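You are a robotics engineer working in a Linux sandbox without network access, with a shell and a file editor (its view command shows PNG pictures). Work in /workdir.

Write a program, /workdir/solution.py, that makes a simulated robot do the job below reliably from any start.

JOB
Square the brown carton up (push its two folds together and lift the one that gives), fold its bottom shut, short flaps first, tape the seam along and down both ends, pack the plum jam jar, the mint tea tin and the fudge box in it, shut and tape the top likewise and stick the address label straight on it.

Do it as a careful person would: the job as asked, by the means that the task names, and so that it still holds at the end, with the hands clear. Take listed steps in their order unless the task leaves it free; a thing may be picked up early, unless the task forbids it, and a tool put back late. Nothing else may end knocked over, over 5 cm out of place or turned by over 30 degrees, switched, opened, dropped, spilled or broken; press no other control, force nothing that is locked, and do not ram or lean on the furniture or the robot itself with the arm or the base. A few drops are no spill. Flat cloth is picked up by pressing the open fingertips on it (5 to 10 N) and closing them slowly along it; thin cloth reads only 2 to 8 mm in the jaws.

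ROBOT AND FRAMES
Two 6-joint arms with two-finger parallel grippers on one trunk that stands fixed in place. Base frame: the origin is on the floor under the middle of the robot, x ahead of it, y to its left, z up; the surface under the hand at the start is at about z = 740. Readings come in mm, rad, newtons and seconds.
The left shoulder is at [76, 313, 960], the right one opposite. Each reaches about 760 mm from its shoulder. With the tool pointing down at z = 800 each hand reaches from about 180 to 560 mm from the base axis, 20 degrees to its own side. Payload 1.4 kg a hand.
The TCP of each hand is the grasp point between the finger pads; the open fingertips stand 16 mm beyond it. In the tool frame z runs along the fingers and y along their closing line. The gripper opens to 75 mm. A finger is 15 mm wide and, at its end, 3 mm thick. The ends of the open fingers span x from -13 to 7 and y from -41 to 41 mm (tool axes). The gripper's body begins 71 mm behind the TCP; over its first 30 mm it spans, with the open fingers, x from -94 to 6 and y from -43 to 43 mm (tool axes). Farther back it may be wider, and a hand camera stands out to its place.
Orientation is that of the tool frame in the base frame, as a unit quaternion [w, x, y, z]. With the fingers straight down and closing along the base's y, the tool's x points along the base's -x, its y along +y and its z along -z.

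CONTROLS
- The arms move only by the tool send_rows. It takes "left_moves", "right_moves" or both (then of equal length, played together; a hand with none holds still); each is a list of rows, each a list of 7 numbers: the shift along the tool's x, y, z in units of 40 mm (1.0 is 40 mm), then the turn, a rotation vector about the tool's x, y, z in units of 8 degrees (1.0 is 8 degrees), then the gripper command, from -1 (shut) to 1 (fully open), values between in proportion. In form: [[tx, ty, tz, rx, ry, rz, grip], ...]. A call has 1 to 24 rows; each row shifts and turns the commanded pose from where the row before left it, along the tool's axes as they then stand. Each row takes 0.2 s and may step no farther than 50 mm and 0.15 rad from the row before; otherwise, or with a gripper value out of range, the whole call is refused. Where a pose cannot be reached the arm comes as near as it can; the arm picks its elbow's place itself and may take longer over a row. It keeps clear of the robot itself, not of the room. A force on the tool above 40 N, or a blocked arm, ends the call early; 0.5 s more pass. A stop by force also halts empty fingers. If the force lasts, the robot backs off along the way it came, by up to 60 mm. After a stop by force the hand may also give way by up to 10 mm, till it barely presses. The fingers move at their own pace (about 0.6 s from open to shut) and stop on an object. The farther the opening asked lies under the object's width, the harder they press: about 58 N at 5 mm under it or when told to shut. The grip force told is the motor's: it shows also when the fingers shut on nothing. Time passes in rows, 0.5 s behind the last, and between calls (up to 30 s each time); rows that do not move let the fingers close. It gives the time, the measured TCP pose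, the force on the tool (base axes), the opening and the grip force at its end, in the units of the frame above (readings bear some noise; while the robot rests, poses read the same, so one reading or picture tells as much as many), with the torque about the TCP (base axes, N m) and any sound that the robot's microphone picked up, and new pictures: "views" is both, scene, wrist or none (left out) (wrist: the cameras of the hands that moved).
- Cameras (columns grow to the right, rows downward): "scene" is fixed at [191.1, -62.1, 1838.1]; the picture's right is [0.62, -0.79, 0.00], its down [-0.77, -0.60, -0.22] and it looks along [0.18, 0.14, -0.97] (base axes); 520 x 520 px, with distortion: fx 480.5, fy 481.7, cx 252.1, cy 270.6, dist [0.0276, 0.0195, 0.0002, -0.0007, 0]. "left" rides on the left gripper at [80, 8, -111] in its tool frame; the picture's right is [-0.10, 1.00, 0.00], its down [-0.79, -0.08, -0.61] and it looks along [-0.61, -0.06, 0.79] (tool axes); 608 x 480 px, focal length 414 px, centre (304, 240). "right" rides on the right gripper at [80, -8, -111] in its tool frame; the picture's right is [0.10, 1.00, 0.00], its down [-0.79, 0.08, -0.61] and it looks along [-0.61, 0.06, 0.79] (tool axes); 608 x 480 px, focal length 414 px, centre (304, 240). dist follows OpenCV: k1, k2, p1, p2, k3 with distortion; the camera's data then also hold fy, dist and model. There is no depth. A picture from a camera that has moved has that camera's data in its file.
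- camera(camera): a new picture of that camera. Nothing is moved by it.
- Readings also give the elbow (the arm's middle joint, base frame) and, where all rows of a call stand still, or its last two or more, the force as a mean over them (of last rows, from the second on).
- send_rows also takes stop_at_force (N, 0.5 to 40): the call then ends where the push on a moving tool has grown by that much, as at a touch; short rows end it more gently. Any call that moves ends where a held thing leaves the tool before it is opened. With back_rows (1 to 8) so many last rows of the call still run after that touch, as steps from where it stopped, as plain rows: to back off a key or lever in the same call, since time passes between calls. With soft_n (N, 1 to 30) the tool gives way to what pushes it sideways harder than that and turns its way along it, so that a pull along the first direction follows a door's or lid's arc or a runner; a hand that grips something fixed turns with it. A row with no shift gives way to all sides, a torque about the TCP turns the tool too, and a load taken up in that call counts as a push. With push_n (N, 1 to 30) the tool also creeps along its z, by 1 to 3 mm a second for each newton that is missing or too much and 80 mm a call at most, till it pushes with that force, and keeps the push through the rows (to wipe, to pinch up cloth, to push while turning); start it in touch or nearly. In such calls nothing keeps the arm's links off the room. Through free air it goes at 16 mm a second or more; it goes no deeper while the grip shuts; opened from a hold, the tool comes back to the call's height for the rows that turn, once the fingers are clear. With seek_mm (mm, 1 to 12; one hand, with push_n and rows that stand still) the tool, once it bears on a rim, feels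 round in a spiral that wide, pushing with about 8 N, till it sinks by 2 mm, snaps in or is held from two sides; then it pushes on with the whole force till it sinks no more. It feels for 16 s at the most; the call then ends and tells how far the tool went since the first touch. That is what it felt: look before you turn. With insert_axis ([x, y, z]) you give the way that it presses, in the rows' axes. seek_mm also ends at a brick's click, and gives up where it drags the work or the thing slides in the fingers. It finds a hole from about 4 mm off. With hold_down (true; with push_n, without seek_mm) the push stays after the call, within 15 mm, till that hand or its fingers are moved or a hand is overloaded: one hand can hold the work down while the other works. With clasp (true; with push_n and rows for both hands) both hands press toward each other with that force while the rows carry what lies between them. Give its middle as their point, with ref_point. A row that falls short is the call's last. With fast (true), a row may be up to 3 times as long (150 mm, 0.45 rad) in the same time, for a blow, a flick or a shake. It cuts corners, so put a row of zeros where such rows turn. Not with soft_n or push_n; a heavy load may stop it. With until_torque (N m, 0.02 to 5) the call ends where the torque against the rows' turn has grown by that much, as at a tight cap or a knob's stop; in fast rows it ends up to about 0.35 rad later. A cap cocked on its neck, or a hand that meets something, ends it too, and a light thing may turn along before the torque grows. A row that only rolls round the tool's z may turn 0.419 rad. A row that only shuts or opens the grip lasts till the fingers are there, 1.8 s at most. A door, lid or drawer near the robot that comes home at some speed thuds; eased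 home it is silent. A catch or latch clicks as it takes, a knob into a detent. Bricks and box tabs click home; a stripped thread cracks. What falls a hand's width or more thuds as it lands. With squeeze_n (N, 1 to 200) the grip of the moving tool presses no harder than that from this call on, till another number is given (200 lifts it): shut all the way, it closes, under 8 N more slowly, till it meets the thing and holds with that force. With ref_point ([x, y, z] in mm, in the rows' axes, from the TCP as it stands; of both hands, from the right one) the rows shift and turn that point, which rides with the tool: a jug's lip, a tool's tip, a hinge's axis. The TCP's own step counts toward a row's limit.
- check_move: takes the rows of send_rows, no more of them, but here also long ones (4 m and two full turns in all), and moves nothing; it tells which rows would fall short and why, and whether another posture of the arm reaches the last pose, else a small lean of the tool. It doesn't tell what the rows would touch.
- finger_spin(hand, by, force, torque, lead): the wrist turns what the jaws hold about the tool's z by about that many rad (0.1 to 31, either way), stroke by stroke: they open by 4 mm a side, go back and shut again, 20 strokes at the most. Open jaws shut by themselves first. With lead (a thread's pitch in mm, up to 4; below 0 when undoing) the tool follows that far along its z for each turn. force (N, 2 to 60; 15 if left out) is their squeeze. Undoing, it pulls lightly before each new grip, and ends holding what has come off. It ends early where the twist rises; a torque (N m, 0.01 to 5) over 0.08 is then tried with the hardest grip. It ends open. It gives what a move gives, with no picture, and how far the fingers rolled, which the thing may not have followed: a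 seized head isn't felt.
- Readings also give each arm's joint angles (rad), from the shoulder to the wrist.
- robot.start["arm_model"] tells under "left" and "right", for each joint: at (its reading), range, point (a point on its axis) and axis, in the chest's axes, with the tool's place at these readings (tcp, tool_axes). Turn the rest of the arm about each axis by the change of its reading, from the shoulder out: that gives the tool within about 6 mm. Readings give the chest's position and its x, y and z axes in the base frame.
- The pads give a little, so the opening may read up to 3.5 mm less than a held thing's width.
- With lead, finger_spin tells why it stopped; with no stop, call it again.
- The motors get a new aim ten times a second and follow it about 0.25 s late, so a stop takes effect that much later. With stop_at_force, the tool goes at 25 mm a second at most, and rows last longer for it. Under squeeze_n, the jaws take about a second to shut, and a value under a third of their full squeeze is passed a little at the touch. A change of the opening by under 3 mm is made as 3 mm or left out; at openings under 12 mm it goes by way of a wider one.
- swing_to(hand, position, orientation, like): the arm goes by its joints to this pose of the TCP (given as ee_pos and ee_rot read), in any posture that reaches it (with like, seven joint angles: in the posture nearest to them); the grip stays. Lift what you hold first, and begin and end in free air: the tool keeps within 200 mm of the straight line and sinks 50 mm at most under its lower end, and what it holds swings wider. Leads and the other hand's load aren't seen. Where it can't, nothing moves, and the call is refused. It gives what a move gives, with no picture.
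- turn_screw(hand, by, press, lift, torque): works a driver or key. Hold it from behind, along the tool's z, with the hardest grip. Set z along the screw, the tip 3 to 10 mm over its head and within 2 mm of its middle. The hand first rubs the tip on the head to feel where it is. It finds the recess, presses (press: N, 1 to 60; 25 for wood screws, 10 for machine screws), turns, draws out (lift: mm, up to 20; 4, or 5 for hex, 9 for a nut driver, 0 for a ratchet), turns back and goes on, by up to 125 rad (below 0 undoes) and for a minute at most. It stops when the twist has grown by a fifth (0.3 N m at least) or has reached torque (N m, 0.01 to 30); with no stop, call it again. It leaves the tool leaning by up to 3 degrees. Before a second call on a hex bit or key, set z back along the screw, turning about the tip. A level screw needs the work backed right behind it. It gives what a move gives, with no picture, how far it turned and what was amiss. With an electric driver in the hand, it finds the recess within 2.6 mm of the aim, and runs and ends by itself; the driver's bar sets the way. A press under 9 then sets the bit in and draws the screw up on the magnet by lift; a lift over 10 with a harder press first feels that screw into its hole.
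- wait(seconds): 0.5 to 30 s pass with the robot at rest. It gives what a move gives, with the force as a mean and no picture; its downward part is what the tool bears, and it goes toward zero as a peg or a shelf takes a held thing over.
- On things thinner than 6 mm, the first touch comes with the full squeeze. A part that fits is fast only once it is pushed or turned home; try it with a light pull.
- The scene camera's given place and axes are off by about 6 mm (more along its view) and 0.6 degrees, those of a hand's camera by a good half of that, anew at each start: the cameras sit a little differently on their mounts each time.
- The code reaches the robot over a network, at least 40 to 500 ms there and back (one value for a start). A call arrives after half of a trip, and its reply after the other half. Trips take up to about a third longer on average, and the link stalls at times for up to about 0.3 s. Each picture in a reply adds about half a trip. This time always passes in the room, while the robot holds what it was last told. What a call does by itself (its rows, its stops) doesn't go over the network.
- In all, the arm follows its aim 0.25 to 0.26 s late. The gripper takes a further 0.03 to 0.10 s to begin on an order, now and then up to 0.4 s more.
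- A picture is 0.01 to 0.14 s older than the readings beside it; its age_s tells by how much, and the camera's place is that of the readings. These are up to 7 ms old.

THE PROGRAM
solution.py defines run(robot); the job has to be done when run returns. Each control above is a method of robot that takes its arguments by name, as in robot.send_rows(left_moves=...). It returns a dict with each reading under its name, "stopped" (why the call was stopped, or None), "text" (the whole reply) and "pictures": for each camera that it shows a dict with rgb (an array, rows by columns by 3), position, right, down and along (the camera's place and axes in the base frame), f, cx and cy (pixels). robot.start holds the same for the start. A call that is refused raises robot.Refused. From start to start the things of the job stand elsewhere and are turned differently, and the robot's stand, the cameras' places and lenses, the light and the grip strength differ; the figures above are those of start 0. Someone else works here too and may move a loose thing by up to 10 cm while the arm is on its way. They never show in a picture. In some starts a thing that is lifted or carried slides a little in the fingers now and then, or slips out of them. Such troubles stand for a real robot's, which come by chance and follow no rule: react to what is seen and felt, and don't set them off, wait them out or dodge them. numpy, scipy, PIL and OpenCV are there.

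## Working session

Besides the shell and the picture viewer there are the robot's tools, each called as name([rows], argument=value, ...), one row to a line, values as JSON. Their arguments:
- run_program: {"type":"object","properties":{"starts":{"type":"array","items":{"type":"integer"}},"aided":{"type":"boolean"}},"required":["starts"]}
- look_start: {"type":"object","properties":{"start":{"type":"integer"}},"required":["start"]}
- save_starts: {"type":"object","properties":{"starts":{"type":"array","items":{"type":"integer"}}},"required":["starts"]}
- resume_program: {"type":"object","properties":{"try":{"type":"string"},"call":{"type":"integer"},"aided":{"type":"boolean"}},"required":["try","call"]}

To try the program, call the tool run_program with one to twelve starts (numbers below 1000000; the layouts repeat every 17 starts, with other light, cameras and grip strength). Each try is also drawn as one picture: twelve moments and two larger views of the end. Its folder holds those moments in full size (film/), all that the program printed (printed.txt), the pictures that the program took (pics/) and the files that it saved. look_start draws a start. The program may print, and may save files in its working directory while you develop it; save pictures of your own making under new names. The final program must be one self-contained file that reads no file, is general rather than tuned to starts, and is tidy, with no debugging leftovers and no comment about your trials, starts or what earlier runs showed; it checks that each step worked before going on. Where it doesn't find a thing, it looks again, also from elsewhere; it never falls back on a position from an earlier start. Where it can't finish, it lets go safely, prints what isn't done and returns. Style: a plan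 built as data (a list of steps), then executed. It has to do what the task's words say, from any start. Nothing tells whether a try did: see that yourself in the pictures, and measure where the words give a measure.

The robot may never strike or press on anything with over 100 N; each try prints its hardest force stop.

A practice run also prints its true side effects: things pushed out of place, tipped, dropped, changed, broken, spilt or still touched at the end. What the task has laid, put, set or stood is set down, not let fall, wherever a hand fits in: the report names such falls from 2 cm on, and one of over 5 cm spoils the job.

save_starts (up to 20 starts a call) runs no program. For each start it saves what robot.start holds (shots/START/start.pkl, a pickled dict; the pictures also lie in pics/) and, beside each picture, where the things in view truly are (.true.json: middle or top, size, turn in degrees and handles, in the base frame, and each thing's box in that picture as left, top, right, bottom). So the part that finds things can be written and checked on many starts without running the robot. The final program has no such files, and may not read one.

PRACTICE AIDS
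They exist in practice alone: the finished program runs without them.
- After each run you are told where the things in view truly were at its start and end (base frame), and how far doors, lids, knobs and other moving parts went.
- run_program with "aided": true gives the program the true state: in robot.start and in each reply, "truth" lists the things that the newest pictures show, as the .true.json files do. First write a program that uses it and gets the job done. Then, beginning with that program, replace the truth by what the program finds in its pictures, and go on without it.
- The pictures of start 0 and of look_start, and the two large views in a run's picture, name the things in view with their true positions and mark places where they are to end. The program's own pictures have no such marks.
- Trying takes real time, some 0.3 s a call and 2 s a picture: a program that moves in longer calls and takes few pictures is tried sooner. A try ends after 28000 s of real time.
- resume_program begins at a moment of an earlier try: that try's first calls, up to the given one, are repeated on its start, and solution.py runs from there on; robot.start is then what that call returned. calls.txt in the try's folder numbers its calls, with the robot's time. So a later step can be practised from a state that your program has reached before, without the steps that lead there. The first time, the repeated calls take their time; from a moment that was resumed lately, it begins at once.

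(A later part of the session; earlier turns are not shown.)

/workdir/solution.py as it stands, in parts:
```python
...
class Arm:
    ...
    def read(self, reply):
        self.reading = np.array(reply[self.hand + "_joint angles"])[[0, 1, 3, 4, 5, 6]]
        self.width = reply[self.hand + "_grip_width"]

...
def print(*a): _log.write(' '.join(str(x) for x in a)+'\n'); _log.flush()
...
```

```bash
cd /workdir && cat src/carton.py src/survey.py src/find.py src/tray.py src/see.py
```

```text
# ---------------------------------------------------------------- the carton's shape

LONG, SHORT, BOARD, FLAP = 220.0, 150.0, 3.5, 76.0
WALL_LENGTH = vec(LONG, SHORT, LONG, SHORT)
HALF_DEPTH = vec(50.5, 47.0, 50.5, 47.0)
LYING = np.column_stack([-Y, Z, -X])


def panel_frames(shear, flaps):
    """Frames of the four walls, then of the upper and the lower flaps: x along the hinge, y inward, z outward."""
    shear, flaps = np.asarray(shear, float)[..., None], np.asarray(flaps, float)
    across = vec(-1, 0, 1, 0) * SHORT / 2
    walls = flat(vec(0, 1, 0, -1) * LONG / 2 + across * cos(shear), across * sin(shear),
                 vec(0, 0, 180, 180) + vec(0, 1, 0, 1) * shear)
    upper = walls @ pose(HALF_DEPTH[:, None] * Z, rx(-flaps[..., :4]))
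    lower = walls @ turned(ry(180)) @ pose(HALF_DEPTH[:, None] * Z, rx(-flaps[..., 4:]))
    return np.concatenate(np.broadcast_arrays(walls, upper, lower), -3)


def lying_pose(place, shear):
    """The carton's frame when it lies on the wall whose middle is at place (x, y, yaw), its bottom to the robot."""
    offset = np.stack(np.broadcast_arrays(0.0, -SHORT / 2 * cos(shear), TABLE + BOARD + SHORT / 2 * sin(shear)), -1)
    return flat(*place) @ pose(offset, LYING)


class Carton:
    """Walls 0 and 2 are the long ones. Flaps 0 to 3 are at the end being worked on; 0 degrees is open, 90 shut."""

    def __init__(self, T, shear=90.0, flaps=(0,) * 8):
        self.T, self.shear, self.flaps = T, shear, np.array(flaps, float)

    @property
    def taped(self):
        return self.flaps[4:].min() > 60

    def frames(self):
        return self.T @ panel_frames(self.shear, self.flaps)

    def shapes(self, but=()):
        parts = [((0, -BOARD / 2, 0), (a, BOARD, 2 * h)) for a, h in zip(WALL_LENGTH, HALF_DEPTH)]
        parts += [((0, -BOARD / 2, FLAP / 2), (a - 2 * BOARD, BOARD, FLAP)) for a in np.tile(WALL_LENGTH, 2)]
        return [Box(F @ pose(p), size) for k, (F, (p, size)) in enumerate(zip(self.frames(), parts)) if k not in but]

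    def base(self):
        """Place (x, y, yaw) of the wall that the lying carton rests on."""
        return vec(*self.frames()[0, :2, 3], bearing(-self.T[:3, 2]))

# ---------------------------------------------------------------- first look round

UNEXPLORED = [standing(flat(500, 0), (2000, 2000, 85)), standing(flat(800, 0), (420, 900, 275)),
              standing(flat(440, -650, -45), (290, 560, 275))]
SURVEY_AHEAD = [  # hand, target, distance, yaw, dip, roll
    ("left", (510, 370, 770), 380, 10, 55, 0),
    ("left", (520, 330, 770), 380, 40, 50, -60),
    ("left", (690, 100, 820), 430, -15, 25, 45),
    ("left", (700, 0, 850), 400, -45, 25, -50),
    ("left", (700, 0, 830), 480, -10, 40, 0),
    ("left", (430, 50, 745), 430, -40, 55, 0),
    ("left", (450, 50, 745), 400, -80, 50, 30),
    ("left", (520, -150, 780), 450, -35, 35, -60),
    ("left", (700, -50, 850), 480, -30, 10, 70),
    ("left", (540, 330, 770), 360, -20, 50, 50),
    ("right", (420, -480, 760), 400, -25, 55, 0),
    ("right", (480, -330, 780), 370, -30, 50, 50),
    ("right", (500, -290, 790), 350, 20, 55, -50),
    ("right", (690, -100, 820), 430, 15, 25, -45),
    ("right", (700, 0, 850), 400, 45, 25, 50),
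    ("right", (700, 0, 830), 480, 10, 40, 0),
    ("right", (430, 0, 745), 430, 40, 55, 0),
    ("right", (450, 0, 745), 400, 80, 50, -30),
    ("right", (700, 50, 850), 480, 30, 10, -70),
    ("right", (470, -400, 770), 380, 0, 45, 0),
]
SURVEY_ASIDE = [
    ("left", (570, -120, 770), 380, -40, 55, 0),
    ("left", (560, -150, 770), 360, -20, 50, 50),
    ("left", (540, -180, 770), 380, -70, 45, -60),
    ("left", (450, -520, 820), 560, -70, 20, 0),
    ("left", (430, -500, 820), 560, -95, 25, 50),
    ("left", (480, -450, 820), 560, -55, 12, -60),
    ("left", (450, -330, 780), 480, -55, 35, -60),
    ("left", (400, -400, 800), 520, -80, 30, 70),
    ("left", (300, -200, 745), 430, -90, 50, 30),
    ("left", (430, -130, 745), 430, -50, 55, 0),
    ("right", (570, -120, 770), 380, 20, 55, 0),
    ("right", (560, -150, 770), 400, 50, 45, -50),
    ("right", (560, -220, 770), 400, -10, 40, 50),
    ("right", (270, -230, 745), 370, 100, 65, 0),
    ("right", (420, -480, 760), 400, -25, 55, 0),
    ("right", (410, -615, 850), 420, -80, 30, 50),
    ("right", (450, -560, 850), 400, -45, 30, 0),
    ("right", (400, -600, 850), 380, -10, 35, -50),
    ("right", (130, -620, 780), 360, -70, 55, -40),
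    ("right", (-30, -600, 770), 380, -110, 60, 0),
    ("right", (30, -620, 770), 380, -90, 50, 50),
]


def table_is_ahead(job):
    """Whether the table goes on to the left of the robot's middle; if not, the robot stands at its corner."""
    view = job.look("scene")
    view.tint = table_tint([view])
    return colour_share([view], GREEN, grid(range(320, 700, 8), range(130, 450, 8), (TABLE,)).T[None]).mean() > 0.05


def survey(job):
    job.things["unexplored"] = UNEXPLORED
    for hand in HANDS:
        job.swing(hand, job.arms[hand].q)
    job.views = []
    for hand, target, *how in SURVEY_AHEAD if table_is_ahead(job) else SURVEY_ASIDE:
        with contextlib.suppress(Blocked):
            job.views.append(job.look_at(hand, vec(*target), *how))
    for hand in HANDS:
        job.travel(hand, fk(hand, PARKED))
    job.views += [job.look(hand) for hand in HANDS]
    job.points = calibrate(job.views, job.arms)
    job.views.append(job.look("scene"))
    for camera in (*HANDS, "scene"):
        views = [v for v in job.views if (v.hand or "scene") == camera]
        job.tints[camera] = table_tint(views)
        for view in views:
            view.tint = job.tints[camera]

# ---------------------------------------------------------------- finding things on the table

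# Colours are told against the table's: log(red / green), log(blue / green), log(green).
GREEN, BROWN, SHADED, PINK, ORANGE = (0, 0, 0), (0.41, -0.15, -0.1), (0.43, -0.22, -0.85), (0.42, 0.02, -0.3), (0.54, -0.5, -0.2)
YELLOW, GOLD, MINT, BLUE = (0.32, -0.58, 0.1), (0.4, -0.62, -0.15), (-0.18, -0.07, -0.45), (-0.17, 0.49, -0.4)
WHITE, SLATE, PLUM, CREAM = (0.18, 0.15, 0.35), (0.15, 0.18, -0.75), (0.8, 0.14, -1.25), (0.21, 0.1, 0.4)
COLOUR_SPREAD = np.float32([0.08, 0.1, 0.33])
CELL = 4.0


def tints(rgb):
    light = np.log(cv2.GaussianBlur(rgb, (3, 3), 0).astype(np.float32) + 4)
    return np.dstack([light[..., 0] - light[..., 1], light[..., 2] - light[..., 1], light[..., 1]])


def table_tint(views):
    """The greenest of the common colours in one camera's pictures, whatever its cast."""
    pixels = np.vstack([tints(v.rgb)[::4, ::4][v.mask[::4, ::4] > 0] for v in views])
    pixels = pixels[pixels[:, 2] > np.percentile(pixels[:, 2], 90) - 1]
    tint = np.median(pixels[np.argsort(pixels @ (1, 0.4, 0))[:len(pixels) // 8]], 0)
    for _ in range(6):
        tint = np.median(pixels[norm((pixels - tint) / COLOUR_SPREAD) < 1.2], 0)
    return tint


def likeness(view, colour):
    """How like the colour each pixel is; strong colours differ most from one camera to the next."""
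    off = (tints(view.rgb) - view.tint - np.float32(colour)) / np.maximum(COLOUR_SPREAD, 0.27 * np.abs(np.float32(colour)) * np.float32([0.7, 1, 1]))
    return np.exp(-0.5 * np.sum(off * off, -1))


def colour_share(views, colour, points):
    """How well the colour fits at a grid of points, trusting steep looks most; with no colour, how well they are seen."""
    total, weights = 0, 0.03
    for view in views:
        rays = unit(points - view.T[:3, 3])
        weight = view.sample(points, view.mask.astype(np.float32)) * rays[..., 2] ** 2 * (rays @ view.T[:3, 2] > 0.5)
        total, weights = total + weight * (view.sample(points, likeness(view, colour)) if colour else 1), weights + weight
    return np.float32(total / weights)


class Kind:
    """How a thing looks: level patches of colour with their weights; and in its frame, which lies as rest says, its edges and bulk."""

    def __init__(self, yaws, patches, edges, solids=(), shape=Box, rest=np.eye(4)):
        self.yaws, self.patches, self.edges = yaws, patches, np.vstack(edges)
        self.solids, self.shape, self.rest = solids, shape, rest

    def shapes(self, F):
        return [self.shape(F @ T, size) for T, size in self.solids]

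    def outline(self, eyes):
        drums = [(size[0] / 2, T[2, 3] - size[2] / 2, T[2, 3] + size[2] / 2) for T, size in self.solids if self.shape is Cylinder]
        return np.vstack([self.edges, *(sides(*drum, eyes) for drum in drums)])

    def fallen(self, patches):
        """The same round thing on its side, its lid ahead."""
        rest = pose((-self.edges[..., 2].max() / 2, 0, self.edges[..., 0].max()), ry(90))
        return Kind(range(-180, 180, 10), patches, [self.edges], self.solids, self.shape, rest)

    def search(self, views, centre, reach, table=None):
        """The places within reach of the centre where the colours fit best, and how well; half the thing may be hidden."""
        size = int(max(norm(polygon[:, :2]).max() for _, polygon, _ in self.patches) / CELL) + 2
        axis = CELL * np.arange(-size - int(reach / CELL), size + int(reach / CELL) + 1)
        ground = np.stack(np.broadcast_arrays(centre[0] + axis[:, None], centre[1] + axis, TABLE), -1)
        layers = {(colour, polygon[0, 2]) for colour, polygon, _ in self.patches}
        shares = {(colour, z): colour_share(views, colour, ground + z * Z) for colour, z in layers}
        seen, scores = colour_share(views, None, ground), []
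        if table is not None:
            inside = cv2.fillPoly(np.zeros_like(seen), [np.int32((table - ground[0, 0, :2])[:, ::-1] / CELL)], 1)
            seen, shares = np.maximum(seen, 1 - inside), {layer: share * inside for layer, share in shares.items()}
        for yaw in self.yaws:
            score = 0
            for colour, polygon, weight in self.patches:
                corners = (polygon @ rz(yaw).T)[:, 1::-1] / CELL + size
                kernel = cv2.fillPoly(np.zeros((2 * size + 1,) * 2, np.float32), [(corners * 16).astype(np.int32)], 1, shift=4)
                share, shown = (cv2.filter2D(layer, -1, kernel / kernel.sum()) for layer in (shares[colour, polygon[0, 2]], seen))
                score = score + (weight * share / np.maximum(shown, 0.5))[size:-size, size:-size]
            scores.append(score)
        best = np.max(scores, 0)
        peaks = sorted(np.argwhere(best == cv2.dilate(best, np.ones((41, 41)))), key=lambda peak: -best[tuple(peak)])
        return [(vec(*ground[i + size, j + size, :2], self.yaws[np.argmax([score[i, j] for score in scores])]), best[i, j]) for i, j in peaks[:4]]

    def refine(self, views, place, level=TABLE, spread=7.0):
        """The place near the given one where the edges fit best, and how well."""
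        def frames(x):
            return flat(*x.T) @ self.rest

        start = vec(*place, level)
        edges = self.outline(apply(inv(frames(start)), [v.T[:3, 3] for v in views[-2:]]))
        turn = 0.6 * spread if len(self.yaws) > 1 else 1e-3
        x, score = fit_outline(views, lambda x: carried(frames(x), edges), start, (spread, spread, turn, 1.5),
                               lambda x: self.shapes(frames(x)), rounds=10, tries=120)
        return x[:3], score


def blot(colour, polygon, rim=1.5):
    """A patch of a colour that does not go on round it."""
    middle = polygon.mean(0)
    return [(colour, polygon, 1 + 1 / (rim**2 - 1)), (colour, middle + rim * (polygon - middle), -1 - 1 / (rim**2 - 1))]


def cuboid(a, b, low, high, centre=(0, 0, 0)):
    foot, top = rectangle(a, b, low) + centre, rectangle(a, b, high) + centre
    return np.vstack([loop(foot), loop(top), np.stack([foot, top], 1)])


def round_kind(colour, rims, drums):
    """A thing with a lid of that colour, from its rims (radius, height), the top one first, and its drums (radius, low, high)."""
    return Kind((0,), blot(colour, circle(*rims[0]) + 3 * Z, 1.7), [loop(circle(*rim)) for rim in rims],
                [(pose((low + high) / 2 * Z), (2 * radius, 2 * radius, high - low)) for radius, low, high in drums], Cylinder)


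TABLE_OUTLINE = np.array([(-400, 210, 0), (-170, 610, 0), (425, 610, 0), (425, -610, 0), (-400, -610, 0)], float)
LEAFLET_FACE = pose(132 * Z, ry(27))
HANDLE, HUB, TAPE_ROLL = rectangle(128, 23, 42) + 5 * X, circle(37.6, 54) + ROLL, circle(54.5, 54, 26) + ROLL
LABEL_OUTLINE = rectangle(*LABEL, 75) + LABEL[0] / 2 * X
FLAT_CARTON = rectangle(2 * FLAP_END, LONG + SHORT + 2 * BOARD, 10) - SHORT / 2 * Y
KINDS = {
    "table": Kind(range(-60, 31, 3), [(GREEN, TABLE_OUTLINE, 5), (GREEN, TABLE_OUTLINE * vec(1.2, 1.15, 1), -4)], [loop(TABLE_OUTLINE)[[0, 1, 4]]]),
    "leaflet": Kind(range(-90, 90), [], [loop(apply(LEAFLET_FACE @ turned(ry(90)), rectangle(297, 420)))],
                    [(LEAFLET_FACE @ pose(42 * X), (80, 420, 297))]),
    "tray": Kind(range(-90, 90, 6), blot(PINK, rectangle(200, 170, 8), 1.3), [loop(rectangle(198, 168, 12))],
                 [(pose(6 * Z), (200, 170, 12))]),
    "feeder": Kind(range(-75, 46, 5), blot(WHITE, LABEL_OUTLINE, 1.35) + [(SLATE, rectangle(120, 120, 75) + 84 * X, 1)],
                   [loop(LABEL_OUTLINE)], [(pose((83, 0, 37)), (118, 120, 74))]),
    "gun": Kind(range(-90, 135, 5), [(BLUE, HANDLE, 0.6), (BLUE, HUB, 0.6), (BLUE, TAPE_ROLL, -0.3), (ORANGE, TAPE_ROLL, 0.4)],
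                [loop(HANDLE), loop(HUB), loop(TAPE_ROLL), loop(circle(12, 54, 10) + ROLLER)]),
    "carton": Kind(range(-75, 46, 3), blot(BROWN, FLAT_CARTON, 1.25) + blot(SHADED, FLAT_CARTON, 1.25), [loop(FLAT_CARTON)]),
    FUDGE: Kind(range(-90, 90, 6), blot(YELLOW, rectangle(100, 45, 43)), [cuboid(100, 45, 0, 40)], [(pose(20 * Z), (100, 45, 40))]),
    JAR: round_kind(GOLD, ((24.5, 68), (24.5, 57), (27, 1)), ((27, 0, 50), (24.5, 56, 68))),
    TIN: round_kind(MINT, ((25.5, 70), (25.5, 57), (25.5, 53), (25.5, 0)), ((25.5, 0, 70),)),
}
JAR_BODY = rectangle(54, 46, 42) - 6 * X
FALLEN = {JAR: KINDS[JAR].fallen([(PLUM, JAR_BODY, 2), (CREAM, JAR_BODY, 0.6), (GOLD, rectangle(12, 42, 42) + 28 * X, 0.4)]),
          TIN: KINDS[TIN].fallen(blot(MINT, rectangle(70, 46, 42)))}


def leaflet_place(points, views):
    """The leaflet's stand is the one slanting plane on which many of the pictures' shared points lie."""
    points = points[(points[:, 2] > TABLE + 85) & (points[:, 2] < TABLE + 270) & (norm(points[:, :2]) < 1100)]
    yaws = np.arange(-80.0, 41)
    local = np.einsum("nj,kji->kni", points - (TABLE + LEAFLET_FACE[2, 3]) * Z, rz(yaws) @ LEAFLET_FACE[:3, :3])
    counts = np.array([np.histogram(depths, np.arange(200, 1100, 6))[0] for depths in local[..., 0]])
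    if counts.max() < 15:
        raise Failed("the leaflet is not in sight")
    k, n = np.unravel_index(counts.argmax(), counts.shape)
    depth = 203 + 6 * n
    across = np.percentile(local[k, abs(local[k, :, 0] - depth) < 7, 1], (2, 98)).mean()
    return KINDS["leaflet"].refine(views, vec(*(rz(yaws[k]) @ vec(depth / cos(27), across, 0))[:2], yaws[k]), spread=12)[0]

# ---------------------------------------------------------------- the tray

RIM_OPENING = 22.0


def tray_load(job, place):
    """The places that the tray and the goods in it would have with the tray at a place."""
    start = job.places["tray"]
    shift = flat(*start + wrap(place - start, vec(9e3, 9e3, 180))) @ inv(flat(*start))
    frames = {name: shift @ flat(*at) for name, at in job.places.items()
              if name == "tray" or job.level(name, at) > TABLE and not job.goods[name].packed}
    return {name: vec(*F[:2, 3], bearing(F[:, 0])) for name, F in frames.items()}


def tray_room(job, place, shapes):
    rim = apply(flat(*place, TABLE + 8), along_segments(KINDS["tray"].edges[None] * (1, 1, 0), 25)[0][0])
    return clearance(np.c_[rim, np.zeros(len(rim))], shapes, 200.0)


def plan_dragging(job, goal):
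    """A hand and its way as it pinches the tray's rim and draws the tray to the goal."""
    start, stages, loads = job.places["tray"], [], []
    job.need_table(*apply(flat(*goal), KINDS["tray"].edges[:, 0]))
    for share in (0, 0, 0.2, 0.4, 0.6, 0.8, 1, 1):
        places = tray_load(job, start + share * wrap(goal - start, vec(9e3, 9e3, 180)))
        if share and tray_room(job, places["tray"], job.shapes(("table", *places))) < 10:
            raise Cramped("no room for the tray")
        stages.append(flat(*places.pop("tray"), TABLE + 4))
        loads.append([shape for name, place in places.items() for shape in KINDS[name].shapes(flat(*place, TABLE + 4))])
    tilts = (0, 12, 24) if len(places) > 1 else (0,)  # slanting pads would tip a light tray up
    side, along, lean, roll, tilt = grid(range(0, 360, 90), range(-60, 61, 20), range(-40, 41, 10), (0, 180), tilts)
    grasps = turned(rz(side)) @ touch_at(np.c_[np.where(side % 180, 83, 98) - tilt / 15, along, 0 * along], Z, ry(tilt) @ down(90, lean, roll))
    paths = shifted(np.array(stages) @ grasps[:, None], np.outer((60, 0, 0, 0, 0, 0, 0, 60), Z))
    cost, but = abs(lean) / 30 + abs(along) / 100 + tilt / 24, ("arm", "table", "tray", *places)
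    return job.best_of(lambda hand: (hand, job.best(hand, paths, RIM_OPENING, cost, avoid=loads, but=but)), zip(HANDS))


def drag_tray(job, goal):
    hand, _ = plan_dragging(job, goal)
    job.park(OTHER[hand])
    path = approach(job, hand, "tray", RIM_OPENING, lambda: plan_dragging(job, goal)[1])
    landed = job.feel_down(**{hand: path[1]})[hand]
    path = shifted(path, (landed[2, 3] - path[1, 2, 3]) * Z)
    pull, held = len(tray_load(job, goal)) / 2 * unit((path[-1] - path[0])[:3, 3]), inv(path[1]) @ job.frame("tray")
    job.move(step=4, hold=1, **{hand: loaded(hand, path[1], -3 * Z)})
    job.grasp(hand, 0.7, 9, "rim", path[0], 40)
    try:
        job.move(step=8, turn=2, hold=1, **{hand: [*loaded(hand, path[2:-1], pull - 2 * Z), loaded(hand, path[-2], -Z)]})
    finally:
        F = job.arms[hand].pose @ held
        job.put("tray", vec(*F[:2, 3], bearing(F[:, 0])))
    job.release(hand, RIM_OPENING, path[-1])

# ---------------------------------------------------------------- looking for things

SURE = {"tray": 0.17, "feeder": 0.6, "gun": 0.38, "carton": 0.4, FUDGE: 0.27, JAR: 0.33, TIN: 0.3}  # a sure fit of the colours
CLEAR = 0.21  # least fit of the edges
MOVED = 140.0
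TABLE_SPOTS = [(-230, -400), (-280, 40), (-100, 330), (-120, -250), (-300, -300), (-80, -500), (-50, 100), (80, 400), (-230, 270)]


def locate(job, name, views, centre, reach):
    """Note the thing's place if the pictures show it; clear edges make up for doubtful colours.

    A round thing that was dropped may lie on its side.
    """
    options = []
    for kind, turn in [(KINDS[name], 0)] + [(FALLEN[name], turn) for turn in (0, 180) if name in job.dropped and name in FALLEN]:
        for place, fit in kind.search(views, centre, reach, job.table):
            if fit > 0.72 * SURE[name]:
                place, score = kind.refine([v for v in views if v.hand], place + (0, 0, turn), job.level(name, place))
                options += [(score * fit, kind, place)] * bool(score > CLEAR * max(SURE[name] / fit, 1) ** 2)
    if options:
        _, job.kinds[name], place = max(options, key=lambda option: option[0])
        job.put(name, place)
    return bool(options)


def look_for(job, name):
    """Go over the table with the hands' cameras till the thing shows."""
    views = [job.look("scene")]
    for spot in apply(job.frame("table"), np.c_[TABLE_SPOTS, np.zeros(len(TABLE_SPOTS))]):
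        hand = HANDS[int(spot[1] < 0)]
        with contextlib.suppress(Failed):
            job.park(OTHER[hand])
            views.append(job.look_at(hand, spot, 370, dip=65))
            if locate(job, name, views, job.places["table"], 620):
                return
    raise Failed(f"the {name} is not to be found")


def find(job, name):
    """Look afresh at a thing, from two sides."""
    hand = HANDS[int(job.places[name][1] < 0)]
    job.park(OTHER[hand])
    low, high = KINDS[name].edges.min((0, 1)), KINDS[name].edges.max((0, 1))
    target = apply(job.frame(name), (low + high) / 2)
    yaw, size = bearing(target - arm_base(hand)), norm(high - low)
    views = [job.look_at(hand, target - size / 8 * rz(yaw + turn) @ X, 270 + size / 3, yaw + turn, 62) for turn in (-30, 30)]
    if not locate(job, name, views + [job.look("scene")], job.places[name], MOVED):
        look_for(job, name)


def approach(job, hand, name, opening, plan):
    """Go to the start of the planned way to a thing; gives the way once the thing is seen to be where it leads."""
    path = plan()
    for _ in range(3):
        job.travel(hand, path[0], opening)
        before = job.frame(name)
        if not see_near(job, hand, name):
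            find(job, name)
        elif gap(before, job.frame(name))[0] < 8:
            return job.frame(name) @ inv(before) @ path
        path = plan()
    raise Failed(f"the {name} does not stay in its place")


def see_near(job, hand, name):
    place, score = job.kinds[name].refine([job.look(hand)], job.places[name], job.level(name, job.places[name]), 3)
    if score > 0.25:
        job.put(name, place)
    return score > 0.25


def scene_error(job, view):
    """How the scene's camera truly sits, from the things that the hands' cameras have placed."""
    edges = np.vstack([apply(job.frame(name), KINDS[name].edges) for name in job.places])

    def error(x):
        return pose(view.T[:3, 3] + x[..., :3], from_rotvec(x[..., 3:])) @ pose(-view.T[:3, 3])

    covers = job.shapes(("table", "label", "gun"))
    return error(fit_outline([view], lambda x: carried(inv(error(x)), edges), np.zeros(6), vec(5, 5, 7, 0.6, 0.6, 0.6), lambda x: covers, 20)[0])


def find_things(job):
    hands = [v for v in job.views if v.hand]
    tables = [(fit, *KINDS["table"].refine(hands, place)) for place, fit in KINDS["table"].search(job.views, (550, -150), 400)]
    job.put("table", max(tables, key=lambda table: table[0] ** 2 * table[2])[1])
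    job.put("leaflet", leaflet_place(job.points, hands))
    names = ("tray", "feeder", "gun", "carton", FUDGE, JAR, TIN)
    for name in [n for n in names if not locate(job, n, job.views, job.places["table"], 620)]:
        look_for(job, name)
    del job.things["unexplored"]
    job.scene_error = scene_error(job, job.views.pop())
    job.seen = lying(job.places["carton"], 2)
    job.expect(job.seen)
    see_carton(job)
```

```bash
cd /workdir && cp solution.py old/solution_dev_0215.py && cat $(cat src/ORDER) > solution.py && python3 -c "
import ast,sys
src=open('solution.py').read()
ast.parse(src)
import solution
print(len(src.splitlines()), len(src), hasattr(solution,'run'))
" && cp solution.py old/solution_clean_0220.py && md5sum solution.py
```

```text
3242 158268 True
10ad153a6b141ab7dd13395532c58332  solution.py
```

run_program(starts=[439,440,441,442,443,444,445,446,447,448,453,455])

```text
start 439: the program ran to its end; ended at 1738 s after 765 calls; force stops 0; side effects: none; picture: runs/122_start439/film.png
truly, at the start (base frame, mm): brown carton middle [319.0, 164.0, 742.0], turned -99.0 degrees; plum jam jar middle [442.0, 366.0, 778.0], turned 87.0 degrees; brown carton inside top [275.0, 171.0, 818.0], turned -99.0 degrees; mint tea tin middle [449.0, 470.0, 779.0], turned 87.0 degrees; fudge box middle [531.0, 415.0, 764.0], turned 89.0 degrees; address label middle [461.0, -262.0, 815.0], turned -76.0 degrees; brown carton back wall middle [295.0, 16.0, 751.0], turned to 178.0 degrees (shut 90.0, open 0.0); brown carton back bottom flap middle [207.0, 30.0, 751.0], turned to 0.0 degrees (shut 90.0, open 0.0); brown carton back top flap middle [383.0, 2.0, 751.0], turned to 0.0 degrees (shut 90.0, open 0.0); brown carton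 left bottom flap middle [240.0, 212.0, 748.0], turned to 0.0 degrees (shut 90.0, open 0.0); brown carton front bottom flap middle [231.0, 178.0, 742.0], turned to 0.0 degrees (shut 90.0, open 0.0); brown carton left wall middle [324.0, 199.0, 748.0], turned to 2.0 degrees (shut 90.0, open 0.0); brown carton front top flap middle [406.0, 150.0, 742.0], turned to 0.0 degrees (shut 90.0, open 0.0); brown carton left top flap middle [408.0, 185.0, 748.0], turned to 0.0 degrees (shut 90.0, open 0.0); gift tray middle [486.0, 418.0, 746.0], turned 87.0 degrees; label feeder middle [486.0, -255.0, 777.0], turned -76.0 degrees
truly, at the end (base frame, mm): brown carton middle [463.0, 92.0, 792.0], turned -19.0 degrees; address label middle [427.0, -7.0, 845.0], turned -109.0 degrees; brown carton left top flap middle [368.0, 43.0, 839.0], turned to 89.9 degrees (shut 90.0, open 0.0); brown carton back top flap middle [425.0, -18.0, 843.0], turned to 90.2 degrees (shut 90.0, open 0.0); brown carton front top flap middle [450.0, 56.0, 843.0], turned to 90.2 degrees (shut 90.0, open 0.0); brown carton left wall middle [332.0, 55.0, 792.0], turned to 90.0 degrees (shut 90.0, open 0.0); brown carton back wall middle [412.0, -54.0, 792.0], turned to 90.0 degrees (shut 90.0, open 0.0); brown carton right top flap middle [507.0, -5.0, 839.0], turned to 89.9 degrees (shut 90.0, open 0.0); label feeder middle [486.0, -255.0, 777.0], turned -76.0 degrees; brown carton back bottom flap middle [425.0, -18.0, 742.0], turned to 90.0 degrees (shut 90.0, open 0.0); brown carton right wall middle [543.0, -18.0, 792.0], turned to 90.0 degrees (shut 90.0, open 0.0); gift tray middle [486.0, 418.0, 746.0], turned 87.0 degrees; blue tape gun middle [362.0, -455.0, 769.0], turned -12.0 degrees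; carton leaflet middle [710.0, -7.0, 873.0], turned -84.0 degrees
truly, parts that move: brown carton back wall turns from 90 (shut) to 0 (open) degrees: 178 at the start, 45 to 178 on the way, 90 at the end; brown carton back bottom flap turns from 90 (shut) to 0 (open) degrees: 0 at the start, -17.4 to 90.3 on the way, 90 at the end; brown carton back top flap turns from 90 (shut) to 0 (open) degrees: 0 at the start, -0.1 to 90.3 on the way, 90.2 at the end; brown carton left bottom flap turns from 90 (shut) to 0 (open) degrees: 0 at the start, 0 to 107.1 on the way, 89.7 at the end; brown carton front bottom flap turns from 90 (shut) to 0 (open) degrees: 0 at the start, 0 to 90.3 on the way, 90 at the end; brown carton left wall turns from 90 (shut) to 0 (open) degrees: 2 at the start, 2 to 135 on the way, 90 at the end; brown carton front top flap turns from 90 (shut) to 0 (open) degrees: 0 at the start, -0.6 to 90.3 on the way, 90.2 at the end; brown carton left top flap turns from 90 (shut) to 0 (open) degrees: 0 at the start, 0 to 162 on the way, 89.9 at the end
trouble as I lift the fold that gives: the fingertip missed the lower flap's rim
The carton is packed, taped and labelled.

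start 440: the program ran to its end; ended at 1839 s after 806 calls; force stops 0; side effects: none; picture: runs/122_start440/film.png
truly, at the start (base frame, mm): brown carton middle [354.0, 110.0, 742.0], turned -110.0 degrees; plum jam jar middle [383.0, 449.0, 778.0], turned -59.0 degrees; brown carton inside top [312.0, 126.0, 818.0], turned -110.0 degrees; mint tea tin middle [438.0, 359.0, 779.0], turned -59.0 degrees; fudge box middle [339.0, 357.0, 764.0], turned -57.0 degrees; address label middle [405.0, -262.0, 815.0], turned -97.0 degrees; brown carton back bottom flap middle [219.0, 0.0, 751.0], turned to 0.0 degrees (shut 90.0, open 0.0); brown carton back wall middle [303.0, -31.0, 751.0], turned to 178.0 degrees (shut 90.0, open 0.0); gift tray middle [377.0, 381.0, 746.0], turned -59.0 degrees; brown carton front bottom flap middle [270.0, 141.0, 742.0], turned to 0.0 degrees (shut 90.0, open 0.0); brown carton back top flap middle [386.0, -61.0, 751.0], turned to 0.0 degrees (shut 90.0, open 0.0); brown carton left bottom flap middle [286.0, 172.0, 748.0], turned to 0.0 degrees (shut 90.0, open 0.0); brown carton left wall middle [366.0, 143.0, 748.0], turned to 2.0 degrees (shut 90.0, open 0.0); brown carton front top flap middle [437.0, 80.0, 742.0], turned to 0.0 degrees (shut 90.0, open 0.0); brown carton left top flap middle [446.0, 114.0, 748.0], turned to 0.0 degrees (shut 90.0, open 0.0); label feeder middle [431.0, -265.0, 777.0], turned -97.0 degrees
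truly, at the end (base frame, mm): brown carton middle [450.0, 170.0, 792.0], turned -12.0 degrees; address label middle [431.0, 66.0, 845.0], turned -102.0 degrees; brown carton left top flap middle [363.0, 109.0, 839.0], turned to 90.0 degrees (shut 90.0, open 0.0); brown carton back top flap middle [428.0, 56.0, 843.0], turned to 90.3 degrees (shut 90.0, open 0.0); brown carton front top flap middle [443.0, 132.0, 843.0], turned to 90.2 degrees (shut 90.0, open 0.0); brown carton left wall middle [326.0, 117.0, 792.0], turned to 89.8 degrees (shut 90.0, open 0.0); brown carton back wall middle [420.0, 19.0, 792.0], turned to 90.2 degrees (shut 90.0, open 0.0); brown carton right top flap middle [507.0, 79.0, 839.0], turned to 90.0 degrees (shut 90.0, open 0.0); brown carton left bottom flap middle [363.0, 109.0, 745.0], turned to 89.7 degrees (shut 90.0, open 0.0); label feeder middle [431.0, -266.0, 777.0], turned -97.0 degrees; gift tray middle [377.0, 381.0, 746.0], turned -59.0 degrees; brown carton right wall middle [545.0, 72.0, 792.0], turned to 89.8 degrees (shut 90.0, open 0.0); carton leaflet middle [700.0, 15.0, 873.0], turned -98.0 degrees; blue tape gun middle [322.0, -420.0, 769.0], turned -11.0 degrees
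truly, parts that move: brown carton back bottom flap turns from 90 (shut) to 0 (open) degrees: 0 at the start, -11 to 90.3 on the way, 90 at the end; brown carton back wall turns from 90 (shut) to 0 (open) degrees: 178 at the start, 45 to 178 on the way, 90.2 at the end; brown carton front bottom flap turns from 90 (shut) to 0 (open) degrees: 0 at the start, -0.4 to 90.3 on the way, 90 at the end; brown carton back top flap turns from 90 (shut) to 0 (open) degrees: 0 at the start, -2.3 to 90.3 on the way, 90.3 at the end; brown carton left bottom flap turns from 90 (shut) to 0 (open) degrees: 0 at the start, 0 to 104.8 on the way, 89.7 at the end; brown carton left wall turns from 90 (shut) to 0 (open) degrees: 2 at the start, 2 to 135 on the way, 89.8 at the end; brown carton front top flap turns from 90 (shut) to 0 (open) degrees: 0 at the start, -0.3 to 90.3 on the way, 90.2 at the end; brown carton left top flap turns from 90 (shut) to 0 (open) degrees: 0 at the start, 0 to 161.2 on the way, 90 at the end
The carton is packed, taped and labelled.

start 441: the program ran to its end; ended at 1768 s after 717 calls; force stops 0; side effects: none; picture: runs/122_start441/film.png
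truly, at the start (base frame, mm): brown carton middle [451.0, -6.0, 742.0], turned -93.0 degrees; plum jam jar middle [617.0, 356.0, 778.0], turned -118.0 degrees; brown carton inside top [406.0, -4.0, 818.0], turned -93.0 degrees; mint tea tin middle [567.0, 263.0, 779.0], turned -118.0 degrees; fudge box middle [516.0, 348.0, 764.0], turned -116.0 degrees; address label middle [460.0, -367.0, 815.0], turned -88.0 degrees; brown carton back bottom flap middle [355.0, -152.0, 751.0], turned to 0.0 degrees (shut 90.0, open 0.0); brown carton front bottom flap middle [362.0, -2.0, 742.0], turned to 0.0 degrees (shut 90.0, open 0.0); brown carton back wall middle [443.0, -156.0, 751.0], turned to 178.0 degrees (shut 90.0, open 0.0); brown carton left bottom flap middle [367.0, 33.0, 748.0], turned to 0.0 degrees (shut 90.0, open 0.0); brown carton left wall middle [452.0, 29.0, 748.0], turned to 2.0 degrees (shut 90.0, open 0.0); brown carton back top flap middle [532.0, -160.0, 751.0], turned to 0.0 degrees (shut 90.0, open 0.0); brown carton front top flap middle [539.0, -11.0, 742.0], turned to 0.0 degrees (shut 90.0, open 0.0); brown carton left top flap middle [537.0, 25.0, 748.0], turned to 0.0 degrees (shut 90.0, open 0.0); label feeder middle [486.0, -366.0, 777.0], turned -88.0 degrees; gift tray middle [556.0, 326.0, 746.0], turned -118.0 degrees
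truly, at the end (base frame, mm): brown carton middle [439.0, -47.0, 792.0], turned 156.0 degrees; address label middle [460.0, 0.0, 845.0], turned -114.0 degrees; brown carton right top flap middle [402.0, 54.0, 839.0], turned to 90.0 degrees (shut 90.0, open 0.0); brown carton front top flap middle [455.0, -12.0, 843.0], turned to 90.3 degrees (shut 90.0, open 0.0); brown carton right wall middle [367.0, 69.0, 792.0], turned to 88.7 degrees (shut 90.0, open 0.0); brown carton back top flap middle [483.0, 60.0, 843.0], turned to 90.3 degrees (shut 90.0, open 0.0); brown carton left top flap middle [536.0, -7.0, 839.0], turned to 89.9 degrees (shut 90.0, open 0.0); brown carton back wall middle [498.0, 95.0, 792.0], turned to 91.3 degrees (shut 90.0, open 0.0); brown carton front bottom flap middle [455.0, -12.0, 742.0], turned to 90.0 degrees (shut 90.0, open 0.0); brown carton left wall middle [571.0, -22.0, 792.0], turned to 88.7 degrees (shut 90.0, open 0.0); label feeder middle [486.0, -366.0, 777.0], turned -88.0 degrees; gift tray middle [556.0, 326.0, 746.0], turned -118.0 degrees
truly, parts that move: brown carton back bottom flap turns from 90 (shut) to 0 (open) degrees: 0 at the start, -10.4 to 90.3 on the way, 90 at the end; brown carton front bottom flap turns from 90 (shut) to 0 (open) degrees: 0 at the start, -1.5 to 90.3 on the way, 90 at the end; brown carton back wall turns from 90 (shut) to 0 (open) degrees: 178 at the start, 45 to 178 on the way, 91.3 at the end; brown carton left bottom flap turns from 90 (shut) to 0 (open) degrees: 0 at the start, 0 to 164 on the way, 89.7 at the end; brown carton left wall turns from 90 (shut) to 0 (open) degrees: 2 at the start, 2 to 135 on the way, 88.7 at the end; brown carton back top flap turns from 90 (shut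) to 0 (open) degrees: 0 at the start, -0.2 to 90.3 on the way, 90.3 at the end; brown carton front top flap turns from 90 (shut) to 0 (open) degrees: 0 at the start, -4.9 to 90.3 on the way, 90.3 at the end; brown carton left top flap turns from 90 (shut) to 0 (open) degrees: 0 at the start, -0.1 to 106.7 on the way, 89.9 at the end
The carton is packed, taped and labelled.

start 442: the program ran to its end; ended at 1782 s after 758 calls; force stops 0; side effects: none; picture: runs/122_start442/film.png
truly, at the start (base frame, mm): brown carton middle [376.0, 7.0, 742.0], turned -97.0 degrees; plum jam jar middle [562.0, 210.0, 778.0], turned 177.0 degrees; brown carton inside top [332.0, 12.0, 818.0], turned -97.0 degrees; mint tea tin middle [457.0, 216.0, 779.0], turned 177.0 degrees; fudge box middle [512.0, 298.0, 764.0], turned 179.0 degrees; address label middle [516.0, -343.0, 815.0], turned -106.0 degrees; brown carton back bottom flap middle [269.0, -131.0, 751.0], turned to 0.0 degrees (shut 90.0, open 0.0); brown carton front bottom flap middle [288.0, 18.0, 742.0], turned to 0.0 degrees (shut 90.0, open 0.0); brown carton back wall middle [357.0, -142.0, 751.0], turned to 178.0 degrees (shut 90.0, open 0.0); brown carton left bottom flap middle [296.0, 52.0, 748.0], turned to 0.0 degrees (shut 90.0, open 0.0); brown carton left wall middle [381.0, 41.0, 748.0], turned to 2.0 degrees (shut 90.0, open 0.0); brown carton back top flap middle [445.0, -153.0, 751.0], turned to 0.0 degrees (shut 90.0, open 0.0); brown carton front top flap middle [464.0, -5.0, 742.0], turned to 0.0 degrees (shut 90.0, open 0.0); brown carton left top flap middle [465.0, 31.0, 748.0], turned to 0.0 degrees (shut 90.0, open 0.0); gift tray middle [509.0, 253.0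, 746.0], turned 177.0 degrees
truly, at the end (base frame, mm): brown carton middle [489.0, 86.0, 792.0], turned -14.0 degrees; address label middle [467.0, -23.0, 845.0], turned -105.0 degrees; brown carton left top flap middle [400.0, 30.0, 839.0], turned to 90.0 degrees (shut 90.0, open 0.0); brown carton back top flap middle [463.0, -26.0, 843.0], turned to 90.3 degrees (shut 90.0, open 0.0); brown carton front top flap middle [480.0, 49.0, 843.0], turned to 90.3 degrees (shut 90.0, open 0.0); brown carton left wall middle [363.0, 39.0, 792.0], turned to 88.9 degrees (shut 90.0, open 0.0); brown carton back wall middle [454.0, -63.0, 792.0], turned to 91.1 degrees (shut 90.0, open 0.0); brown carton right top flap middle [543.0, -8.0, 839.0], turned to 90.0 degrees (shut 90.0, open 0.0); brown carton back bottom flap middle [463.0, -26.0, 742.0], turned to 90.0 degrees (shut 90.0, open 0.0); gift tray middle [510.0, 254.0, 746.0], turned 177.0 degrees; brown carton right wall middle [580.0, -17.0, 792.0], turned to 88.9 degrees (shut 90.0, open 0.0); label feeder middle [541.0, -350.0, 777.0], turned -106.0 degrees
truly, parts that move: brown carton back bottom flap turns from 90 (shut) to 0 (open) degrees: 0 at the start, -10.8 to 90.3 on the way, 90 at the end; brown carton front bottom flap turns from 90 (shut) to 0 (open) degrees: 0 at the start, -0.1 to 90.3 on the way, 90 at the end; brown carton back wall turns from 90 (shut) to 0 (open) degrees: 178 at the start, 45 to 178 on the way, 91.1 at the end; brown carton left bottom flap turns from 90 (shut) to 0 (open) degrees: 0 at the start, 0 to 105.1 on the way, 89.7 at the end; brown carton left wall turns from 90 (shut) to 0 (open) degrees: 2 at the start, 2 to 135 on the way, 88.9 at the end; brown carton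 back top flap turns from 90 (shut) to 0 (open) degrees: 0 at the start, -1.3 to 90.3 on the way, 90.3 at the end; brown carton front top flap turns from 90 (shut) to 0 (open) degrees: 0 at the start, -1 to 90.3 on the way, 90.3 at the end; brown carton left top flap turns from 90 (shut) to 0 (open) degrees: 0 at the start, 0 to 161.7 on the way, 90 at the end
The carton is packed, taped and labelled.

start 443: the program ran to its end; ended at 1645 s after 775 calls; force stops 1, the hardest at 40 N; side effects: none; picture: runs/122_start443/film.png
truly, at the start (base frame, mm): brown carton middle [375.0, 33.0, 742.0], turned -79.0 degrees; plum jam jar middle [619.0, 331.0, 778.0], turned -176.0 degrees; brown carton inside top [331.0, 24.0, 818.0], turned -79.0 degrees; mint tea tin middle [515.0, 325.0, 779.0], turned -176.0 degrees; fudge box middle [559.0, 413.0, 764.0], turned -174.0 degrees; address label middle [470.0, -307.0, 815.0], turned -81.0 degrees; blue tape gun middle [428.0, -498.0, 769.0], turned 15.0 degrees; label feeder middle [495.0, -303.0, 777.0], turned -81.0 degrees; brown carton right bottom flap middle [327.0, -165.0, 744.0], turned to -0.0 degrees (shut 90.0, open 0.0); brown carton back bottom flap middle [317.0, -131.0, 751.0], turned to 0.0 degrees (shut 90.0, open 0.0); brown carton right wall middle [411.0, -149.0, 744.0], turned to 2.0 degrees (shut 90.0, open 0.0); brown carton back wall middle [404.0, -114.0, 751.0], turned to 178.0 degrees (shut 90.0, open 0.0); gift tray middle [562.0, 368.0, 746.0], turned -176.0 degrees; brown carton back top flap middle [491.0, -97.0, 751.0], turned to 0.0 degrees (shut 90.0, open 0.0)
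truly, at the end (base frame, mm): brown carton middle [465.0, 82.0, 792.0], turned -14.0 degrees; address label middle [438.0, -24.0, 845.0], turned -104.0 degrees; brown carton left top flap middle [374.0, 25.0, 839.0], turned to 90.0 degrees (shut 90.0, open 0.0); brown carton back top flap middle [436.0, -30.0, 843.0], turned to 90.3 degrees (shut 90.0, open 0.0); brown carton front top flap middle [455.0, 45.0, 843.0], turned to 90.3 degrees (shut 90.0, open 0.0); brown carton back wall middle [427.0, -67.0, 792.0], turned to 89.9 degrees (shut 90.0, open 0.0); brown carton left wall middle [337.0, 35.0, 792.0], turned to 90.1 degrees (shut 90.0, open 0.0); brown carton right top flap middle [517.0, -10.0, 839.0], turned to 90.0 degrees (shut 90.0, open 0.0); label feeder middle [495.0, -303.0, 777.0], turned -81.0 degrees; gift tray middle [562.0, 368.0, 746.0], turned -176.0 degrees; blue tape gun middle [429.0, -497.0, 769.0], turned 15.0 degrees
truly, parts that move: brown carton right bottom flap turns from 90 (shut) to 0 (open) degrees: -0 at the start, -0 to 162.4 on the way, 89.7 at the end; brown carton back bottom flap turns from 90 (shut) to 0 (open) degrees: 0 at the start, -11.1 to 90.3 on the way, 90 at the end; brown carton right wall turns from 90 (shut) to 0 (open) degrees: 2 at the start, 2 to 135 on the way, 90.1 at the end; brown carton back wall turns from 90 (shut) to 0 (open) degrees: 178 at the start, 45 to 178 on the way, 89.9 at the end; brown carton back top flap turns from 90 (shut) to 0 (open) degrees: 0 at the start, -4 to 90.3 on the way, 90.3 at the end; brown carton left top flap turns from 90 (shut) to 0 (open) degrees: 0 at the start, 0 to 161.1 on the way, 90 at the end; brown carton left wall turns from 90 (shut) to 0 (open) degrees: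 2 at the start, 2 to 135 on the way, 90.1 at the end; brown carton front top flap turns from 90 (shut) to 0 (open) degrees: 0 at the start, -1.1 to 90.3 on the way, 90.3 at the end
trouble as I fold the bottom's first long flap: the right arm cannot reach
trouble as I stick the label on: the fingers missed the label
The carton is packed, taped and labelled.

start 444: the program ran to its end; ended at 1912 s after 813 calls; force stops 0; side effects: none; picture: runs/122_start444/film.png
truly, at the start (base frame, mm): brown carton middle [463.0, 69.0, 742.0], turned -70.0 degrees; plum jam jar middle [590.0, 291.0, 778.0], turned 120.0 degrees; brown carton inside top [421.0, 54.0, 818.0], turned -70.0 degrees; mint tea tin middle [537.0, 382.0, 779.0], turned 120.0 degrees; fudge box middle [635.0, 381.0, 764.0], turned 122.0 degrees; address label middle [523.0, -301.0, 815.0], turned -90.0 degrees; brown carton front bottom flap middle [379.0, 39.0, 742.0], turned to 0.0 degrees (shut 90.0, open 0.0); brown carton left bottom flap middle [371.0, 73.0, 748.0], turned to 0.0 degrees (shut 90.0, open 0.0); brown carton back bottom flap middle [430.0, -103.0, 751.0], turned to 0.0 degrees (shut 90.0, open 0.0); brown carton left wall middle [451.0, 102.0, 748.0], turned to 2.0 degrees (shut 90.0, open 0.0); brown carton back wall middle [514.0, -73.0, 751.0], turned to 178.0 degrees (shut 90.0, open 0.0); brown carton left top flap middle [531.0, 130.0, 748.0], turned to 0.0 degrees (shut 90.0, open 0.0); brown carton front top flap middle [547.0, 99.0, 742.0], turned to 0.0 degrees (shut 90.0, open 0.0); brown carton back top flap middle [597.0, -42.0, 751.0], turned to 0.0 degrees (shut 90.0, open 0.0)
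truly, at the end (base frame, mm): brown carton middle [463.0, 117.0, 792.0], turned -13.0 degrees; address label middle [442.0, 12.0, 845.0], turned -104.0 degrees; brown carton left top flap middle [375.0, 59.0, 839.0], turned to 90.0 degrees (shut 90.0, open 0.0); brown carton back top flap middle [439.0, 4.0, 843.0], turned to 90.3 degrees (shut 90.0, open 0.0); brown carton front top flap middle [454.0, 80.0, 843.0], turned to 90.3 degrees (shut 90.0, open 0.0); brown carton left wall middle [337.0, 67.0, 792.0], turned to 89.1 degrees (shut 90.0, open 0.0); brown carton back wall middle [430.0, -33.0, 792.0], turned to 90.9 degrees (shut 90.0, open 0.0); brown carton right top flap middle [518.0, 24.0, 839.0], turned to 89.9 degrees (shut 90.0, open 0.0); brown carton back bottom flap middle [439.0, 4.0, 742.0], turned to 90.0 degrees (shut 90.0, open 0.0); brown carton right wall middle [555.0, 16.0, 792.0], turned to 89.1 degrees (shut 90.0, open 0.0); label feeder middle [549.0, -301.0, 777.0], turned -90.0 degrees; gift tray middle [596.0, 359.0, 746.0], turned 120.0 degrees
truly, parts that move: brown carton front bottom flap turns from 90 (shut) to 0 (open) degrees: 0 at the start, 0 to 90.3 on the way, 90 at the end; brown carton left bottom flap turns from 90 (shut) to 0 (open) degrees: 0 at the start, 0 to 103.5 on the way, 89.8 at the end; brown carton back bottom flap turns from 90 (shut) to 0 (open) degrees: 0 at the start, -11.2 to 90.3 on the way, 90 at the end; brown carton left wall turns from 90 (shut) to 0 (open) degrees: 2 at the start, 2 to 135 on the way, 89.1 at the end; brown carton back wall turns from 90 (shut) to 0 (open) degrees: 178 at the start, 45 to 178 on the way, 90.9 at the end; brown carton left top flap turns from 90 (shut) to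 0 (open) degrees: 0 at the start, 0 to 160.8 on the way, 90 at the end; brown carton front top flap turns from 90 (shut) to 0 (open) degrees: 0 at the start, -2.1 to 90.3 on the way, 90.3 at the end; brown carton back top flap turns from 90 (shut) to 0 (open) degrees: 0 at the start, -9.5 to 90.3 on the way, 90.3 at the end
trouble as I look round: the left arm cannot reach
trouble as I tape the bottom: the gun slipped out of the fingers
trouble as I pack the mint tea tin: no room or reach for the left hand
The carton is packed, taped and labelled.

start 445: the program ran to its end; ended at 1782 s after 729 calls; force stops 0; side effects: none; picture: runs/122_start445/film.png
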